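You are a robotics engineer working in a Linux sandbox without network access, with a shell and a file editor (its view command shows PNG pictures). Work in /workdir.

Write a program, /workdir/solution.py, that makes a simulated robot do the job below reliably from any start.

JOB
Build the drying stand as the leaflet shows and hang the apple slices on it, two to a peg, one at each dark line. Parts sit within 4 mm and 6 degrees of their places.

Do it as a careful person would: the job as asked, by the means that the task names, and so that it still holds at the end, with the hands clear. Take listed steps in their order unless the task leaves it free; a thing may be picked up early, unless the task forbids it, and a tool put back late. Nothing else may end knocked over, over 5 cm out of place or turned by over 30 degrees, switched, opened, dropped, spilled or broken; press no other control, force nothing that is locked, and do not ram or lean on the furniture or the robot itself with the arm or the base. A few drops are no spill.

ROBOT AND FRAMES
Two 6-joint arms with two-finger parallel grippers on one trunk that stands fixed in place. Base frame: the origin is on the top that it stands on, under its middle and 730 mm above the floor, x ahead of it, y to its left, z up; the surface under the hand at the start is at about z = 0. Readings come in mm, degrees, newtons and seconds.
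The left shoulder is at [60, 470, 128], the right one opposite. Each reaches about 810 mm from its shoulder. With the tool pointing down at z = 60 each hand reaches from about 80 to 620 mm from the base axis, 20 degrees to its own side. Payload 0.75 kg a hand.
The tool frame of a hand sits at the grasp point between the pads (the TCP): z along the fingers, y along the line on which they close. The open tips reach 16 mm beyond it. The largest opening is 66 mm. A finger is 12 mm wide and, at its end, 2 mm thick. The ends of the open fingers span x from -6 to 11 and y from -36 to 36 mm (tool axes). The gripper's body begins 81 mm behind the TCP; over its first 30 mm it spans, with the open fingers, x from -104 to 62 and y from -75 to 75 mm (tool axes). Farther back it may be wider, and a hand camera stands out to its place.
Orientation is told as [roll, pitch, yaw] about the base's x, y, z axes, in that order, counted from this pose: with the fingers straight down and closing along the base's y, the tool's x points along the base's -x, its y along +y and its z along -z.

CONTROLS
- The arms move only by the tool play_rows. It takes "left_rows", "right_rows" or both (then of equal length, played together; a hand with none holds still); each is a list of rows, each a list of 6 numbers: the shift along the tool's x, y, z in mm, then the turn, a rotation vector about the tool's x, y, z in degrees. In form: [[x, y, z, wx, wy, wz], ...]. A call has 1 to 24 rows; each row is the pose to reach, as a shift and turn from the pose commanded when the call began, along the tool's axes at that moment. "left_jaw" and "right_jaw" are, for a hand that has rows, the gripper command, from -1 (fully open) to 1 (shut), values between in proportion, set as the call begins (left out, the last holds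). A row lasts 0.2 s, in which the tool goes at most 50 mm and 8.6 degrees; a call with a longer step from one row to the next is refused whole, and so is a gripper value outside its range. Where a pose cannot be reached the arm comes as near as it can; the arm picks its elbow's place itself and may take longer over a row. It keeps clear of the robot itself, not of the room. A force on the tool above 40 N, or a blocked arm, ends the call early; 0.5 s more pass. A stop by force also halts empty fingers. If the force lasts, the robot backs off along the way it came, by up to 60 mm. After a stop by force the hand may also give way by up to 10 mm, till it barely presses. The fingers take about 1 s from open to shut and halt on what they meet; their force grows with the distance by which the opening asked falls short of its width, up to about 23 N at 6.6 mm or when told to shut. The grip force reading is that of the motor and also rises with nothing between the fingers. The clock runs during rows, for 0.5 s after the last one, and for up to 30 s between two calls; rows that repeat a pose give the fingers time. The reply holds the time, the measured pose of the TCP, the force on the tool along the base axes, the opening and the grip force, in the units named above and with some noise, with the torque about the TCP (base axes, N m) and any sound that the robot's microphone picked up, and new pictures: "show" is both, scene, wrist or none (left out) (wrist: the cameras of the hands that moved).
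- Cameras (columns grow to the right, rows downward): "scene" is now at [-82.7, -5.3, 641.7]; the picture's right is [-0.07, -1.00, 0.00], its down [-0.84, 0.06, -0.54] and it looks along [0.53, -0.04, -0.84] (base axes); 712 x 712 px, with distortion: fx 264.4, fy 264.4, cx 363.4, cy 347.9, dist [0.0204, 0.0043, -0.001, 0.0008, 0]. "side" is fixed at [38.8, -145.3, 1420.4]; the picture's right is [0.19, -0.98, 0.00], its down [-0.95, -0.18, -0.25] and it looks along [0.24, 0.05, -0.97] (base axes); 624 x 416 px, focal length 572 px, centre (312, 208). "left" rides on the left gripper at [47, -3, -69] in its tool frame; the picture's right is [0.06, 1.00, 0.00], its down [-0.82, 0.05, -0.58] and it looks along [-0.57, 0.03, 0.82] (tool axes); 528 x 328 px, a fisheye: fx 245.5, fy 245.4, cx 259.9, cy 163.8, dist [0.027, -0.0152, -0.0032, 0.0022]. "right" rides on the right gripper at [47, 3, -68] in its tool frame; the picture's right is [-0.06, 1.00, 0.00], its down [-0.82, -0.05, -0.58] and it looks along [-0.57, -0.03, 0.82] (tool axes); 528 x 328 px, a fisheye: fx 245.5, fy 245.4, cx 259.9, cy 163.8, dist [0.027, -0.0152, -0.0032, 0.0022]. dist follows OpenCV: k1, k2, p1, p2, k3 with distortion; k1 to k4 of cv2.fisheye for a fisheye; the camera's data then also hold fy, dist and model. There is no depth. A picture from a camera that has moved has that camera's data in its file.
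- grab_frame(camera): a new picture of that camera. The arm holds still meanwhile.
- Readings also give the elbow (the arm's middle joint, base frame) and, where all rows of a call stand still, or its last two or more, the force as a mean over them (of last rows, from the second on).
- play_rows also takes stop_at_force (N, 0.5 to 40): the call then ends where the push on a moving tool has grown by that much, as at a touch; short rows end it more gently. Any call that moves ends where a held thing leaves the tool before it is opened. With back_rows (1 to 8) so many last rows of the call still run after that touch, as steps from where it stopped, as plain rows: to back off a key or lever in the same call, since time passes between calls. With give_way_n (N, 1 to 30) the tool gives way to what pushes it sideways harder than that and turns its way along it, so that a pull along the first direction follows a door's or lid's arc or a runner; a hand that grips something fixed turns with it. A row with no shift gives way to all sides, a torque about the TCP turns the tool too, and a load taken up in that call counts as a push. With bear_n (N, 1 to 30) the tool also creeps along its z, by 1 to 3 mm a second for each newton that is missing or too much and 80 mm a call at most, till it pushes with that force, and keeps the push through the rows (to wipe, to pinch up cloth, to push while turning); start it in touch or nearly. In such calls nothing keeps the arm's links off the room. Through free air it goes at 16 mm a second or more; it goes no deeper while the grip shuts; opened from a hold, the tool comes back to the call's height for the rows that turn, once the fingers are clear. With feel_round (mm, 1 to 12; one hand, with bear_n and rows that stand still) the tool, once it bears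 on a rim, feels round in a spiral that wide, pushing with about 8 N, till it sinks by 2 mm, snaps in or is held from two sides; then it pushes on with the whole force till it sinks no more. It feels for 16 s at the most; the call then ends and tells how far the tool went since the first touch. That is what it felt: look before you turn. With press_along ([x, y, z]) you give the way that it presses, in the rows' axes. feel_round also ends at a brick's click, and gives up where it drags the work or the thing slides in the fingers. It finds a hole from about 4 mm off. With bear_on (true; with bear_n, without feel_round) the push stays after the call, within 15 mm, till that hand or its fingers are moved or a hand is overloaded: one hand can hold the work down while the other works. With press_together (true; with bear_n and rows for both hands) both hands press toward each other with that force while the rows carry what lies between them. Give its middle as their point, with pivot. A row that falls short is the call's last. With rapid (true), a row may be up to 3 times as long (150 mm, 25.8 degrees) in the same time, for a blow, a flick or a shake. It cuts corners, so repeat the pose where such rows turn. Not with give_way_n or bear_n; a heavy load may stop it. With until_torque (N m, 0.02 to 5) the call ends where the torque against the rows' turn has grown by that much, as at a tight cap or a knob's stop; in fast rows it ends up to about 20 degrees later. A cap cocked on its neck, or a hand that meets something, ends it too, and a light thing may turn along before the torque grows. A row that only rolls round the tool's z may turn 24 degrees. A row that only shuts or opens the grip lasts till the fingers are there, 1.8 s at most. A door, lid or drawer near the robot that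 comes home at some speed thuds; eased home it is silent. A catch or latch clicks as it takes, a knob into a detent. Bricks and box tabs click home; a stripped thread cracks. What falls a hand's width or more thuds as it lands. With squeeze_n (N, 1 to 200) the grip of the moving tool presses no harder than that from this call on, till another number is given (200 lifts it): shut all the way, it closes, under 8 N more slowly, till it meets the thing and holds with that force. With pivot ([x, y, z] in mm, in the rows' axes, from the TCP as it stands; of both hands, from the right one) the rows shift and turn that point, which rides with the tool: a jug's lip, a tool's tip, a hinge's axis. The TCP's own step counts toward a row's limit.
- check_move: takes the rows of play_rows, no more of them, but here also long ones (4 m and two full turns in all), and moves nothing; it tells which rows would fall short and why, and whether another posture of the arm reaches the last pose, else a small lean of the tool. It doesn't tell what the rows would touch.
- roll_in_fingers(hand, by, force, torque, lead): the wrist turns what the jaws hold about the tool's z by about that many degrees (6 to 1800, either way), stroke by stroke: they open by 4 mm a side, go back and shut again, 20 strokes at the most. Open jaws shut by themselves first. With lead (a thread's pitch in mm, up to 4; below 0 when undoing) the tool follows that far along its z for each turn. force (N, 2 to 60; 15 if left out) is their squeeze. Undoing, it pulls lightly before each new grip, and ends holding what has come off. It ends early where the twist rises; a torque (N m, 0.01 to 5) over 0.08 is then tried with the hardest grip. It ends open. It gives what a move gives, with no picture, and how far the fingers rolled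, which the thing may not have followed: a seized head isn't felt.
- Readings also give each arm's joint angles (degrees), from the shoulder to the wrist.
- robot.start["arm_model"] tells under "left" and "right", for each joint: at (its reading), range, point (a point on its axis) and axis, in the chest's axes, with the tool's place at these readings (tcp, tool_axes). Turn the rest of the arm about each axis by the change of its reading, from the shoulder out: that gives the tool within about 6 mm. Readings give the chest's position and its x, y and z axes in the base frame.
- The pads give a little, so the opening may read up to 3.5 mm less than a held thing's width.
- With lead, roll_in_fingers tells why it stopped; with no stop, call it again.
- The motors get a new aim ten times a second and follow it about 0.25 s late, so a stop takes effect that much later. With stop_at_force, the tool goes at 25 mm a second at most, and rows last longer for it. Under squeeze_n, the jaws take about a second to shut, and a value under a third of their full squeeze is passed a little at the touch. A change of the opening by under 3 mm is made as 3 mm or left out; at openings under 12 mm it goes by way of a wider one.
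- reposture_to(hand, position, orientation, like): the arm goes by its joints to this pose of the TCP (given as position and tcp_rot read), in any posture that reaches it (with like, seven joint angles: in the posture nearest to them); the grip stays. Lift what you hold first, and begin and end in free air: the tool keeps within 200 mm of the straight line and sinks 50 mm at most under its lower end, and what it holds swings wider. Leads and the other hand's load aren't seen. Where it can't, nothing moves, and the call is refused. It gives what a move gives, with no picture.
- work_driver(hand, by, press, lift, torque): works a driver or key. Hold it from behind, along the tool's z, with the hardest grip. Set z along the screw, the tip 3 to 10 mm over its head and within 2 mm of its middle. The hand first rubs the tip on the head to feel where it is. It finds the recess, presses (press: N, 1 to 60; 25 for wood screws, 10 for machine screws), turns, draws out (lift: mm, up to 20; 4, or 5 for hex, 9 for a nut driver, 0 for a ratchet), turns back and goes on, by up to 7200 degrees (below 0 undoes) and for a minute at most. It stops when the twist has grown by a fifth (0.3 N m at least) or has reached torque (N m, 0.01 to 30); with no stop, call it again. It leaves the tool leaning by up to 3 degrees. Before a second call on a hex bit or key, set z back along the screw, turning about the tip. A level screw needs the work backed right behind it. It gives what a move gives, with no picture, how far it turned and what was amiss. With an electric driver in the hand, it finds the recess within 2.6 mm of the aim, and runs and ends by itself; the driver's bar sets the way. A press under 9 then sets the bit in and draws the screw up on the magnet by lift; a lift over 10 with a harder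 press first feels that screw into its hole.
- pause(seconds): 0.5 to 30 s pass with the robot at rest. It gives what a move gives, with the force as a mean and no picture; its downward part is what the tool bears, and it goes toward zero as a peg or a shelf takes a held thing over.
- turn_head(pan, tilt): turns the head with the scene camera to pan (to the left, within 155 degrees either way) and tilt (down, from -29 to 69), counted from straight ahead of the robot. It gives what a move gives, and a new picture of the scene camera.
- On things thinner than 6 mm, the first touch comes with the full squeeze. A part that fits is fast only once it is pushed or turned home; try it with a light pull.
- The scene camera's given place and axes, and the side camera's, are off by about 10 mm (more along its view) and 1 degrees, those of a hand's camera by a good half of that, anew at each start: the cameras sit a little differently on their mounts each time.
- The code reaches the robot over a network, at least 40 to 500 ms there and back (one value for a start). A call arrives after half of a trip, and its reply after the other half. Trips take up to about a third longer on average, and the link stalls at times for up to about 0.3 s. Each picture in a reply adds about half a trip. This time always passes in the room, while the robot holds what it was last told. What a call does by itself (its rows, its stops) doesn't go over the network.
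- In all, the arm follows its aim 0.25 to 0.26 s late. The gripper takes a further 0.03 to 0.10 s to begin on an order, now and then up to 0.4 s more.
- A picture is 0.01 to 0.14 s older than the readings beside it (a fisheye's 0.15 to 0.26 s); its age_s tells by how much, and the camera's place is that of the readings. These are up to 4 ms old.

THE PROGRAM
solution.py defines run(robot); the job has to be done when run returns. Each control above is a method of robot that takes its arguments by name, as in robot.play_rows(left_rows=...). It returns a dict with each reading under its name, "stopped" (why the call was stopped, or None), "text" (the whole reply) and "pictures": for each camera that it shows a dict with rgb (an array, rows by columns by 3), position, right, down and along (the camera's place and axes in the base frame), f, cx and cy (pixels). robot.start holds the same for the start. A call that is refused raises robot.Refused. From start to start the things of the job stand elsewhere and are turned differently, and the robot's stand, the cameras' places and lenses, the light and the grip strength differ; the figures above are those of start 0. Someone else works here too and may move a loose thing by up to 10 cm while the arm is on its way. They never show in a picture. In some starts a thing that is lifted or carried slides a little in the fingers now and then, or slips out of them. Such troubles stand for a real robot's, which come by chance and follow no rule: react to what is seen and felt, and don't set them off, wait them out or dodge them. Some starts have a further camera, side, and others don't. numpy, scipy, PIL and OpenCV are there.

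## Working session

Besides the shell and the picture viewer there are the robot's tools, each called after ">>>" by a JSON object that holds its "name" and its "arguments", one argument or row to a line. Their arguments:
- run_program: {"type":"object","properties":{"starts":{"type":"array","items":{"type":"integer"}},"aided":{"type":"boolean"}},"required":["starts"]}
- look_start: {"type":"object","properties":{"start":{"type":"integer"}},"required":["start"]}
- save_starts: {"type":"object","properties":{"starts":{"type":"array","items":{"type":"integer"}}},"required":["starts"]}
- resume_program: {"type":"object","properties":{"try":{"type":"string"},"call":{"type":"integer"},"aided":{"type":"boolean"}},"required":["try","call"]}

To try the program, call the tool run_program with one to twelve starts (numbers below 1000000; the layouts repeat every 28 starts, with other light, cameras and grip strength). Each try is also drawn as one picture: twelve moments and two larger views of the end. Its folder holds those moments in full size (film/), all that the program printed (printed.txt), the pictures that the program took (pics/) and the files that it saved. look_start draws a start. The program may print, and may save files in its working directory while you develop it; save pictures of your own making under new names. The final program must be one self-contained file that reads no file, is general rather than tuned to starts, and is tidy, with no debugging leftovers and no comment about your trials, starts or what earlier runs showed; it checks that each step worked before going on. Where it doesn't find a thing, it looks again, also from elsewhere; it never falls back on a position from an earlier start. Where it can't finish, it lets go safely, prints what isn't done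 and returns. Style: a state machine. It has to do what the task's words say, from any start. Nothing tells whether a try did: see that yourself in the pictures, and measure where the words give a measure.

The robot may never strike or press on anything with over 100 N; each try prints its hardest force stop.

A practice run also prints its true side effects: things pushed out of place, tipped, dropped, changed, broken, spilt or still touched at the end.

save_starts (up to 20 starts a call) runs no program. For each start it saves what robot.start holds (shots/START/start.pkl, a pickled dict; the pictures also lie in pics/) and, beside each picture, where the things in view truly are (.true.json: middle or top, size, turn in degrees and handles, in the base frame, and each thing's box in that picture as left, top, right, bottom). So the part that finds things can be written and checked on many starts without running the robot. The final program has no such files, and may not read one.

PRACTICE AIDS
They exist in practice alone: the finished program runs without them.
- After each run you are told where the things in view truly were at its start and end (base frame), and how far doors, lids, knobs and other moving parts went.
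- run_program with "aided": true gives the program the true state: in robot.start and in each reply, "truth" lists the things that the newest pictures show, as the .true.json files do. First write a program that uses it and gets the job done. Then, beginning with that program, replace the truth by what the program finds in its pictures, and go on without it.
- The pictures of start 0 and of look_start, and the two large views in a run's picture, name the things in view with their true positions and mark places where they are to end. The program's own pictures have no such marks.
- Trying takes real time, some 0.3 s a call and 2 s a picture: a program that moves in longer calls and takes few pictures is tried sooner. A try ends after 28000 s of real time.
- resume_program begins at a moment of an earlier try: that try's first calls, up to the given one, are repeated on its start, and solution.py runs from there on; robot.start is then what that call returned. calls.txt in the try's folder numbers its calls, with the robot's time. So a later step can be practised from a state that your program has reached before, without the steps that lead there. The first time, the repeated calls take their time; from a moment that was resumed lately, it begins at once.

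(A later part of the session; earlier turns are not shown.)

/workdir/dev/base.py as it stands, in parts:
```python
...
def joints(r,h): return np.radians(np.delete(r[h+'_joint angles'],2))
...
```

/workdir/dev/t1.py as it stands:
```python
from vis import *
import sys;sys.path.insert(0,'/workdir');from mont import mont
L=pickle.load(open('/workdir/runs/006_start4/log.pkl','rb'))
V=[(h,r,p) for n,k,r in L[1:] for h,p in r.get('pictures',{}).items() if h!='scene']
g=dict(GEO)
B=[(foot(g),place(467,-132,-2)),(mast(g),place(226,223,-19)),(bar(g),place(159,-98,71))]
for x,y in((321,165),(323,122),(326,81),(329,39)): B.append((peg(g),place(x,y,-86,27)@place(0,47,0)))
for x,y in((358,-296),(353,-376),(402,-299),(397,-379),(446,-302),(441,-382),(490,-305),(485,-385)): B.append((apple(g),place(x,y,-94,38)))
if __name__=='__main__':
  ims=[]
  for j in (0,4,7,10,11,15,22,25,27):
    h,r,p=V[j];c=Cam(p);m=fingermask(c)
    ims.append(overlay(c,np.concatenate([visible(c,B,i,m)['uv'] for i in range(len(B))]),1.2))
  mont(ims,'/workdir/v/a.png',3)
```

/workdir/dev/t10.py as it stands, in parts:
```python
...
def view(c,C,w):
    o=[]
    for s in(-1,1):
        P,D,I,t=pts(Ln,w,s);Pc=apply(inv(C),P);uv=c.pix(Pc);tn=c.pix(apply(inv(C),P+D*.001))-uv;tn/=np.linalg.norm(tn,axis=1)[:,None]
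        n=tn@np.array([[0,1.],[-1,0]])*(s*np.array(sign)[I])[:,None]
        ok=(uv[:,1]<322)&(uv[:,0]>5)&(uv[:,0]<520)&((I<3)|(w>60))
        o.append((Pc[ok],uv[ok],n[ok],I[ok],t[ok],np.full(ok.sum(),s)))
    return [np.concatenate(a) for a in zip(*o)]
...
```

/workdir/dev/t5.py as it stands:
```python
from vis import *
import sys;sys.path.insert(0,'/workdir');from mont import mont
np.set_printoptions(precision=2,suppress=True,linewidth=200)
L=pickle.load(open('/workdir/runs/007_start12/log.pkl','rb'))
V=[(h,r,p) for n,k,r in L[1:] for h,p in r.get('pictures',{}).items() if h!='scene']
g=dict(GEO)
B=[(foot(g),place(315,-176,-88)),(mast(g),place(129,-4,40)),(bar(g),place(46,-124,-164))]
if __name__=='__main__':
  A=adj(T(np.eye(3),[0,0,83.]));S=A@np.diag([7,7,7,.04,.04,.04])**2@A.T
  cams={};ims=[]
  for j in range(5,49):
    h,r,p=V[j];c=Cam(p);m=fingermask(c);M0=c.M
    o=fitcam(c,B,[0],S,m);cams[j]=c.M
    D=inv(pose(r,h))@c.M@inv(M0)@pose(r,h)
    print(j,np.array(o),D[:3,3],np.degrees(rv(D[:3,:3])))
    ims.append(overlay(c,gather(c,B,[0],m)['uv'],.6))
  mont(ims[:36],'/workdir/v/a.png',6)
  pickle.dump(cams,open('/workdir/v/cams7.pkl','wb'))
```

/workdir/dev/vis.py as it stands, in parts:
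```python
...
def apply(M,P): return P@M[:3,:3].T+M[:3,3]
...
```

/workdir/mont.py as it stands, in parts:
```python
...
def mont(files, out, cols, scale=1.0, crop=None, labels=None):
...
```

```bash
mkdir -p /workdir/src; cd /workdir/src; cat > a_geometry.py <<'E'
"""Builds the apple drying stand and hangs the slices on it.

Lengths are in mm, angles in radians unless named otherwise, poses are 4x4 matrices.
The cameras match edge models of the parts; a Kalman filter turns the matches into the poses
of the parts and the errors of the arms and cameras; a state machine plans and makes the moves.
"""
import itertools

import cv2
import numpy as np
from scipy.spatial import cKDTree
from scipy.spatial.transform import Rotation

# ---------------------------------------------------------------- geometry

X, Y, Z = 0, 1, 2
DEG = np.pi / 180
RANDOM = np.random.default_rng(1)


def frame(rotation=np.eye(3), position=(0, 0, 0)):
    rotation, position = np.asarray(rotation, float), np.asarray(position, float)
    pose = np.zeros(np.broadcast_shapes(rotation.shape[:-2], position.shape[:-1]) + (4, 4))
    pose[..., :3, :3], pose[..., :3, 3], pose[..., 3, 3] = rotation, position, 1
    return pose


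def shift(x=0, y=0, z=0):
    return frame(position=np.stack(np.broadcast_arrays(x, y, z), -1))


def turn(axis, angle):
    pose = np.zeros(np.shape(angle) + (4, 4)) + np.eye(4)
    a, b = (axis + 1) % 3, (axis + 2) % 3
    pose[..., a, a] = pose[..., b, b] = np.cos(angle)
    pose[..., b, a], pose[..., a, b] = np.sin(angle), -np.sin(angle)
    return pose


def inverse(pose):
    back = np.swapaxes(pose[..., :3, :3], -1, -2)
    return frame(back, -(back @ pose[..., :3, 3:])[..., 0])


def carry(pose, points):
    """The points of a frame, told in the frame that its pose is given in."""
    return np.asarray(points, float) @ np.swapaxes(pose[..., :3, :3], -1, -2) + pose[..., None, :3, 3]


def twist(step):
    """The pose of a shift and a rotation vector."""
    return frame(Rotation.from_rotvec(step[3:]).as_matrix(), step[:3])


def untwist(pose):
    return np.r_[pose[:3, 3], Rotation.from_matrix(pose[:3, :3]).as_rotvec()]


def adjoint(pose):
    """Takes a small twist from the pose's own frame to the outer one."""
    rotation, matrix = pose[:3, :3], np.zeros((6, 6))
    matrix[:3, :3] = matrix[3:, 3:] = rotation
    matrix[:3, 3:] = np.cross(pose[:3, 3], rotation.T).T
    return matrix


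def spread(shifts, degrees):
    """The covariance of a twist with these standard deviations."""
    return np.diag(np.r_[np.ones(3) * shifts, np.ones(3) * degrees * DEG] ** 2)


def gap(a, b):
    """The distance and the angle in degrees between two poses."""
    step = untwist(inverse(a) @ b)
    return np.linalg.norm(step[:3]), np.linalg.norm(step[3:]) / DEG


def between(a, b, step=8, degrees=3):
    """Evenly spaced poses on the straight way from a (left out) to b."""
    whole = untwist(inverse(a) @ b)
    distance, angle = gap(a, b)
    count = int(max(1, np.ceil(distance / step), np.ceil(angle / degrees)))
    return np.array([a @ twist(whole * (i + 1) / count) for i in range(count)])


def unit(vectors):
    return vectors / (np.linalg.norm(vectors, axis=-1, keepdims=True) + 1e-12)


# ---------------------------------------------------------------- arm kinematics

HANDS = ("right", "left")
OTHER = {"right": "left", "left": "right"}
SHOULDER = {"right": np.array([60, -470, 128.0]), "left": np.array([60, 470, 128.0])}
MIRROR = {"right": np.ones(6), "left": np.array([-1, 1, 1, -1, 1, -1.0])}
UPPER_ARM, ELBOW_OFFSET, FOREARM, HAND_LENGTH = 300, 59.55, 300, 199.8
JOINT_AXES = (Z, Y, Y, X, Y, X)
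JOINT_SEATS = (shift(), shift(), shift(ELBOW_OFFSET, 0, UPPER_ARM) @ turn(Y, -np.pi / 2),
               shift(FOREARM), shift(), shift())
TOOL_SEAT = shift(HAND_LENGTH) @ turn(Y, np.pi / 2)
LOWEST = np.array([-150, -95, 24, -170, 12, -170]) * DEG
HIGHEST = np.array([150, 66, 160, 170, 120, 170]) * DEG
TOOL_DOWN = turn(Y, np.pi)


def links(hand, joints):
    """The frames of the six joints and, last, of the tool."""
    pose, frames = shift(*SHOULDER[hand]), []
    for index, (seat, axis) in enumerate(zip(JOINT_SEATS, JOINT_AXES)):
        pose = pose @ seat @ turn(axis, joints[..., index])
        frames.append(pose)
    return frames + [pose @ TOOL_SEAT]


def forward(hand, joints):
    return links(hand, joints)[-1]


def jacobian(hand, joints):
    """The tool's twist, in its own frame, for a turn of each joint."""
    *frames, tool = links(hand, joints)
    back = inverse(tool)
    return np.stack([adjoint(back @ f)[:, 3 + axis] for f, axis in zip(frames, JOINT_AXES)], 1)


def solve(hand, tool):
    """The joint angles for tool poses, with the elbow up and the wrist bent down."""
    wrist = tool[..., :3, 3] - HAND_LENGTH * tool[..., :3, 2] - SHOULDER[hand]
    upper, lean = np.hypot(UPPER_ARM, ELBOW_OFFSET), np.arctan2(ELBOW_OFFSET, UPPER_ARM)
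    cosine = np.clip(((wrist ** 2).sum(-1) - upper ** 2 - FOREARM ** 2) / (2 * upper * FOREARM), -1, 1)
    bend, waist = np.arccos(cosine), np.arctan2(wrist[..., 1], wrist[..., 0])
    lift = (np.arctan2(np.hypot(wrist[..., 0], wrist[..., 1]), wrist[..., 2]) - lean
            - np.arctan2(FOREARM * np.sin(bend), upper + FOREARM * cosine))
    rest = inverse(turn(Z, waist) @ turn(Y, lift + bend + lean - np.pi / 2)) @ tool @ inverse(TOOL_SEAT)
    return np.stack([waist, lift, bend + lean, np.arctan2(rest[..., 1, 0], -rest[..., 2, 0]),
                     np.arccos(np.clip(rest[..., 0, 0], -1, 1)),
                     np.arctan2(rest[..., 0, 1], rest[..., 0, 2])], -1)


def leeway(joints):
    """Degrees to the nearest limit of the joints' working ranges; below zero where out of reach."""
    return np.minimum(joints - LOWEST, HIGHEST - joints).min(-1) / DEG


def sag(hand, joints):
    """How far the arm's weight turns each joint off its command."""
    *frames, tool = links(hand, joints)
    elbow, wrist = frames[2][:3, 3], frames[3][:3, 3]
    weights = ((2, 8.0, 0.3 * SHOULDER[hand] + 0.7 * elbow), (3, 7.4, (elbow + wrist) / 2),
               (6, 8.8, carry(tool, [(-10, 0, -110)])[0]))
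    torque = np.zeros(6)
    for bearers, weight, middle in weights:
        for j in range(bearers):
            torque[j] += frames[j][:3, JOINT_AXES[j]] @ np.cross(middle - frames[j][:3, 3], (0, 0, -weight))
    return torque / 1000 * np.array([0, 0.135, 0.165, 0.6, 0.3, 0]) * DEG
E
cat > b_shapes.py <<'E'
from a_geometry import *

# ---------------------------------------------------------------- the shapes of the things

WARM, RED, BLUE, WHITE, DARK, GROUND = range(6)
OUTLINE, HOLLOW, STRIPE, BAND = range(4)

BOARD_TOP, SOCKET_TOP, SOCKET_Y = 25, 58, 55
MAST_HEIGHT, FORK_FLOOR = 145, 115
HOLES = (-125, -45, 45, 125)
PEG_RADIUS, PEG_LENGTH, TENON, DARK_LINES = 5.5, 112, 22, (36, 82)
SLICE_RADIUS, CORE_RADIUS, SLICE_HALF = 31.2, 11.3, 4
REST_SLOTS = (-63, -21, 21, 63)
RACK_SLOTS = tuple(itertools.product((-40, 40), (-66, -22, 22, 66)))


class Shape:
    """A thing's solids, and points along the edges that a picture may show of them.

    A point with a radius stands for a rounded edge or a rod, whose outline depends on the view.
    Rods and rings lie along the y axis.
    """

    def __init__(self, colour):
        self.colour = colour
        self.boxes, self.rods, self.pieces = [], [], []

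    def box(self, x, y, z):
        self.boxes.append(np.array([sorted(x), sorted(y), sorted(z)], float).T)

    def edge(self, points, along, kind=OUTLINE, radius=0, slope=0, outward=(0, 0, 0)):
        ones, threes = np.ones(len(points)), np.ones((len(points), 3))
        self.pieces.append((points, along * threes, kind * ones, radius * ones, slope * ones,
                            outward * threes, len(self.pieces) * ones))

    def line(self, a, b, **details):
        a, b = np.array(a, float), np.array(b, float)
        length = np.linalg.norm(b - a)
        steps = np.linspace(1.5, length - 1.5, max(1, int(length / 1.5) - 1))
        self.edge(a + steps[:, None] * unit(b - a), unit(b - a), **details)

    def rectangle(self, x, y, z, **details):
        corners = [(x[0], y[0], z), (x[1], y[0], z), (x[1], y[1], z), (x[0], y[1], z)]
        for a, b in zip(corners, corners[1:] + corners[:1]):
            self.line(a, b, **details)

    def posts(self, x, y, z):
        for at in itertools.product(x, y):
            self.line((*at, z[0]), (*at, z[1]))

    def rounded_box(self, x, y, z, radius):
        self.box(*[(low + 0.3 * radius, high - 0.3 * radius) for low, high in (x, y, z)])
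        low, high = np.array([x, y, z], float).T + [[radius], [-radius]]
        for axis, signs in itertools.product(range(3), itertools.product((-1, 1), repeat=2)):
            outward = np.insert(signs, axis, 0)
            self.line(np.where(outward > 0, high, low), np.where(outward < 0, low, high),
                      radius=radius, outward=outward)

    def ring(self, middle, radius, kind=OUTLINE):
        angles = np.linspace(0, 2 * np.pi, max(20, int(radius * 5)), endpoint=False)
        cosine, zero, sine = np.cos(angles), 0 * angles, np.sin(angles)
        self.edge(middle + radius * np.c_[cosine, zero, sine], np.c_[-sine, zero, cosine], kind)

    def flanks(self, y, radii):
        share = np.linspace(0, 1, max(3, int((y[1] - y[0]) / 1.5) + 1))[1:-1]
        points = np.outer(y[0] + share * (y[1] - y[0]), (0, 1, 0))
        for side in (1, -1):
            self.edge(points, (0, 1, 0), radius=side * (radii[0] + share * (radii[1] - radii[0])),
                      slope=(radii[1] - radii[0]) / (y[1] - y[0]))

    def finish(self):
        (self.points, self.along, self.kind, self.radius, self.slope, self.outward,
         self.piece) = [np.concatenate(column) for column in zip(*self.pieces)]
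        self.boxes = np.array(self.boxes).reshape(-1, 2, 3)
        rods = [[(-r, y0, -r), (r, y1, r)] for y0, y1, r, _ in self.rods]
        self.hull = np.concatenate([self.boxes, np.array(rods, float).reshape(-1, 2, 3)])
        self.bounds = np.array([self.hull[:, 0].min(0), self.hull[:, 1].max(0)])
        self.middle, self.size = self.bounds.mean(0), np.linalg.norm(np.ptp(self.bounds, axis=0)) / 2
        return self

    def outline(self, eye):
        """The edge points and their directions as seen from the eye, and which of them apply."""
        points, along, valid = self.points.copy(), self.along.copy(), np.ones(len(self.points), bool)
        curved = self.radius != 0
        radius, slope, outward = self.radius[curved], self.slope[curved], self.outward[curved]
        sight = eye - points[curved]
        ahead = (sight * along[curved]).sum(1)
        sight -= ahead[:, None] * along[curved]
        cosine = (abs(radius) + slope * ahead) / (np.linalg.norm(sight, axis=1) + 1e-9)
        side = np.cross(along[curved], unit(sight))
        side *= np.sign(np.where(outward.any(1), (side * outward).sum(1), radius))[:, None]
        normal = unit(sight) * cosine[:, None] + side * np.sqrt(np.maximum(1 - cosine ** 2, 0))[:, None]
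        valid[curved] = (abs(cosine) < 1) & (normal * outward >= 0).all(1)
        points[curved] += abs(radius)[:, None] * normal
        along[curved] += slope[:, None] * normal
        return points, along, valid

    def cast(self, eye, rays, shrink=0):
        """How far each ray from the eye goes till it meets a solid."""
        rays = np.where(abs(rays) < 1e-9, 1e-9, rays)
        a = (self.boxes[:, 0] + shrink - eye) / rays[:, None]
        b = (self.boxes[:, 1] - shrink - eye) / rays[:, None]
        enter, leave = np.minimum(a, b).max(2), np.maximum(a, b).min(2)
        depth = np.where((enter < leave) & (enter > 0), enter, np.inf).min(1, initial=np.inf)
        square = rays[:, X] ** 2 + rays[:, Z] ** 2
        nearest = -(eye[X] * rays[:, X] + eye[Z] * rays[:, Z]) / square
        miss = eye[X] ** 2 + eye[Z] ** 2 - nearest ** 2 * square
        for y0, y1, radius, core in self.rods:
            a, b = (y0 + shrink - eye[Y]) / rays[:, Y], (y1 - shrink - eye[Y]) / rays[:, Y]
            half = np.sqrt(np.maximum((radius - shrink) ** 2 - miss, 0) / square)
            enter = np.maximum(np.minimum(a, b), nearest - half)
            leave = np.minimum(np.maximum(a, b), nearest + half)
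            if core:
                half = np.sqrt(np.maximum((core + shrink) ** 2 - miss, 0) / square)
                enter = np.where(abs(enter - nearest) < half, nearest + half, enter)
            depth = np.minimum(depth, np.where((enter < leave) & (enter > 0), enter, np.inf))
        return depth


def foot_shape():
    """The origin is under the board's middle; the pegs will point to -y."""
    shape = Shape(WARM)
    shape.rounded_box((-160, 160), (-85, 85), (0, BOARD_TOP), 5.6)
    x, y, z = (-22.4, 22.4), (SOCKET_Y - 28.4, SOCKET_Y + 28.4), (BOARD_TOP, SOCKET_TOP)
    for side in (-1, 1):
        shape.box((side * 12.4, side * 22.4), y, z)
        shape.box(x, (SOCKET_Y + side * 18.4, SOCKET_Y + side * 28.4), z)
    shape.rectangle(x, y, SOCKET_TOP)
    shape.posts(x, y, z)
    shape.rectangle((-13.2, 13.2), (SOCKET_Y - 19.2, SOCKET_Y + 19.2), SOCKET_TOP, kind=HOLLOW)
    return shape.finish()


def mast_shape():
    """The origin is under the mast; the fork is open along x."""
    shape, x, y = Shape(WARM), (-12, 12), (-18, 18)
    shape.box(x, y, (0, FORK_FLOOR))
    shape.rectangle(x, y, 0)
    shape.posts(x, y, (0, MAST_HEIGHT - 3))
    shape.posts(x, (-7.4, 7.4), (FORK_FLOOR, MAST_HEIGHT - 4))
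    for side in (-1, 1):
        shape.box(x, (side * 7.4, side * 18), (FORK_FLOOR - 1, MAST_HEIGHT - 4))
        shape.box(x, (side * 8.8, side * 18), (FORK_FLOOR - 1, MAST_HEIGHT))
        shape.rectangle(x, (side * 8.8, side * 18), MAST_HEIGHT)
        shape.line((side * 12, -7.4, FORK_FLOOR), (side * 12, 7.4, FORK_FLOOR))
    return shape.finish()


def bar_shape():
    """The origin is in the middle of the waist; the holes run along y."""
    shape, y, z = Shape(WARM), (-12, 12), (-15, 15)
    shape.box((-14, 14), (-7, 7), z)
    for side in (-1, 1):
        shape.box((side * 12.5, side * 150), y, z)
        shape.posts((side * 12.5, side * 150), y, z)
        for height in z:
            shape.line((-12.5, side * 7, height), (12.5, side * 7, height))
            shape.line((side * 150, -12, height), (side * 150, 12, height))
            for face in (-1, 1):
                shape.line((side * 12.5, face * 12, height), (side * 150, face * 12, height))
                shape.line((side * 12.5, face * 7, height), (side * 12.5, face * 12, height))
        for x in HOLES:
            shape.ring((x, side * 12, 0), 4.1, HOLLOW)
    return shape.finish()


def peg_shape():
    """The origin is in the shoulder; the tenon points to +y."""
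    shape = Shape(WARM)
    shape.rods = [(5 - PEG_LENGTH, 0, PEG_RADIUS, 0), (-PEG_LENGTH, 0, 3, 0), (-1, TENON - 3, 4, 0), (0, TENON, 2, 0)]
    shape.flanks((-PEG_LENGTH, 5 - PEG_LENGTH), (3, PEG_RADIUS))
    shape.flanks((5 - PEG_LENGTH, 0), (PEG_RADIUS, PEG_RADIUS))
    shape.flanks((0, TENON - 3), (4, 4))
    shape.flanks((TENON - 3, TENON), (4, 2))
    for y, radius in ((-PEG_LENGTH, 3), (0, PEG_RADIUS), (TENON, 2)):
        shape.ring((0, y, 0), radius)
    for line in DARK_LINES:
        shape.ring((0, -line, 0), PEG_RADIUS, STRIPE)
    return shape.finish()


def slice_shape():
    shape = Shape(WARM)
    shape.rods = [(-SLICE_HALF, SLICE_HALF, SLICE_RADIUS, CORE_RADIUS)]
    shape.flanks((-SLICE_HALF, SLICE_HALF), (SLICE_RADIUS, SLICE_RADIUS))
    for side in (-1, 1):
        shape.ring((0, side * SLICE_HALF, 0), SLICE_RADIUS)
        shape.ring((0, side * SLICE_HALF, 0), CORE_RADIUS)
        shape.ring((0, side * 3.35, 0), SLICE_RADIUS, BAND)
    return shape.finish()


def rest_shape():
    """The pegs lie along y."""
    shape = Shape(WARM)
    shape.rounded_box((-85, 85), (-50, 50), (0, 7.7), 2)
    ends = [-85] + [x + side * 7.3 for x in REST_SLOTS for side in (-1, 1)] + [85]
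    for rail in ((-44.5, -34.4), (34.4, 44.5)):
        shape.box((-85, 85), rail, (0, 21))
        for tooth in zip(ends[::2], ends[1::2]):
            shape.box(tooth, rail, (16, 28))
            shape.rectangle(tooth, rail, 28)
    return shape.finish()


def rack_shape():
    """The slices face along y."""
    shape = Shape(BLUE)
    shape.rounded_box((-80, 80), (-85, 85), (0, 7), 1.5)
    for x, y in RACK_SLOTS:
        for side in (-1, 1):
            shape.box((x - 32.5, x + 32.5), (y + side * 5, y + side * 8), (0, 24))
    return shape.finish()


def leaflet_shape():
    """A tent whose ridge runs along x."""
    shape = Shape(WHITE)
    for level in range(10):
        half = 96.5 * (1 - level / 10)
        shape.box((-210, 210), (-half, half), (26.5 * level, 26.5 * (level + 1)))
    shape.rectangle((-210, 210), (-96.5, 96.5), 0)
    return shape.finish()


SHAPES = {"foot": foot_shape(), "mast": mast_shape(), "bar": bar_shape(), "peg": peg_shape(),
          "slice": slice_shape(), "rest": rest_shape(), "rack": rack_shape(), "leaflet": leaflet_shape()}

FINGER_EDGES = np.array([
    [(3.4, -0.15, 16.2), (-3.5, 0.29, 13.7)], [(-2.3, 0.3, 12.2), (-20.7, 5.45, -38.8)],
    [(14.5, 15.2, -13.3), (8.85, 3.1, 14.8)], [(6.9, 4.8, -25.3), (10.0, 6.5, -41.9)],
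    [(10.5, 6.55, -43.4), (15.8, 7.2, -49.1)], [(12.2, 7.8, -55.9), (5.8, 7.6, -56.0)]])
FINGER_HIDES = np.array([
    [(-30, 8, -65), (-5, 0, 14), (5.5, -0.3, 17), (8.5, 2.2, 17), (20, 27, -40), (20, 70, -55), (-30, 70, -75)],
    [(-30, 8, -65), (21, 6, -42), (24, 6, -45), (24, 27, -45), (24, 70, -55), (0, 70, -75), (-30, 70, -75)]])


def on_finger(points, side, opening):
    """Points of a finger, told from its inner face, in the tool's frame."""
    return (np.asarray(points, float) + (0, opening / 2, 0)) * (1, side, 1)
E
cd ../dev; cat > t13.py <<'E'
from t5 import *
from t1 import V as V6
im=lambda p,x,y,s=5,w=130,h=110:cv2.resize((255*(p['rgb'][y:y+h,x:x+w,::-1]/255.)**.8).astype(np.uint8),None,fx=s,fy=s,interpolation=cv2.INTER_CUBIC)
mont([cv2.resize(V[j][2]['rgb'][:200,130:400,::-1],None,fx=2.3,fy=2.3,interpolation=cv2.INTER_CUBIC) for j in range(0,5)]+[cv2.resize(V6[j][2]['rgb'][:200,130:400,::-1],None,fx=2.3,fy=2.3,interpolation=cv2.INTER_CUBIC) for j in(14,16,25,5)],'/workdir/v/a.png',3)
E
python t13.py
```

```text
(no output)
```

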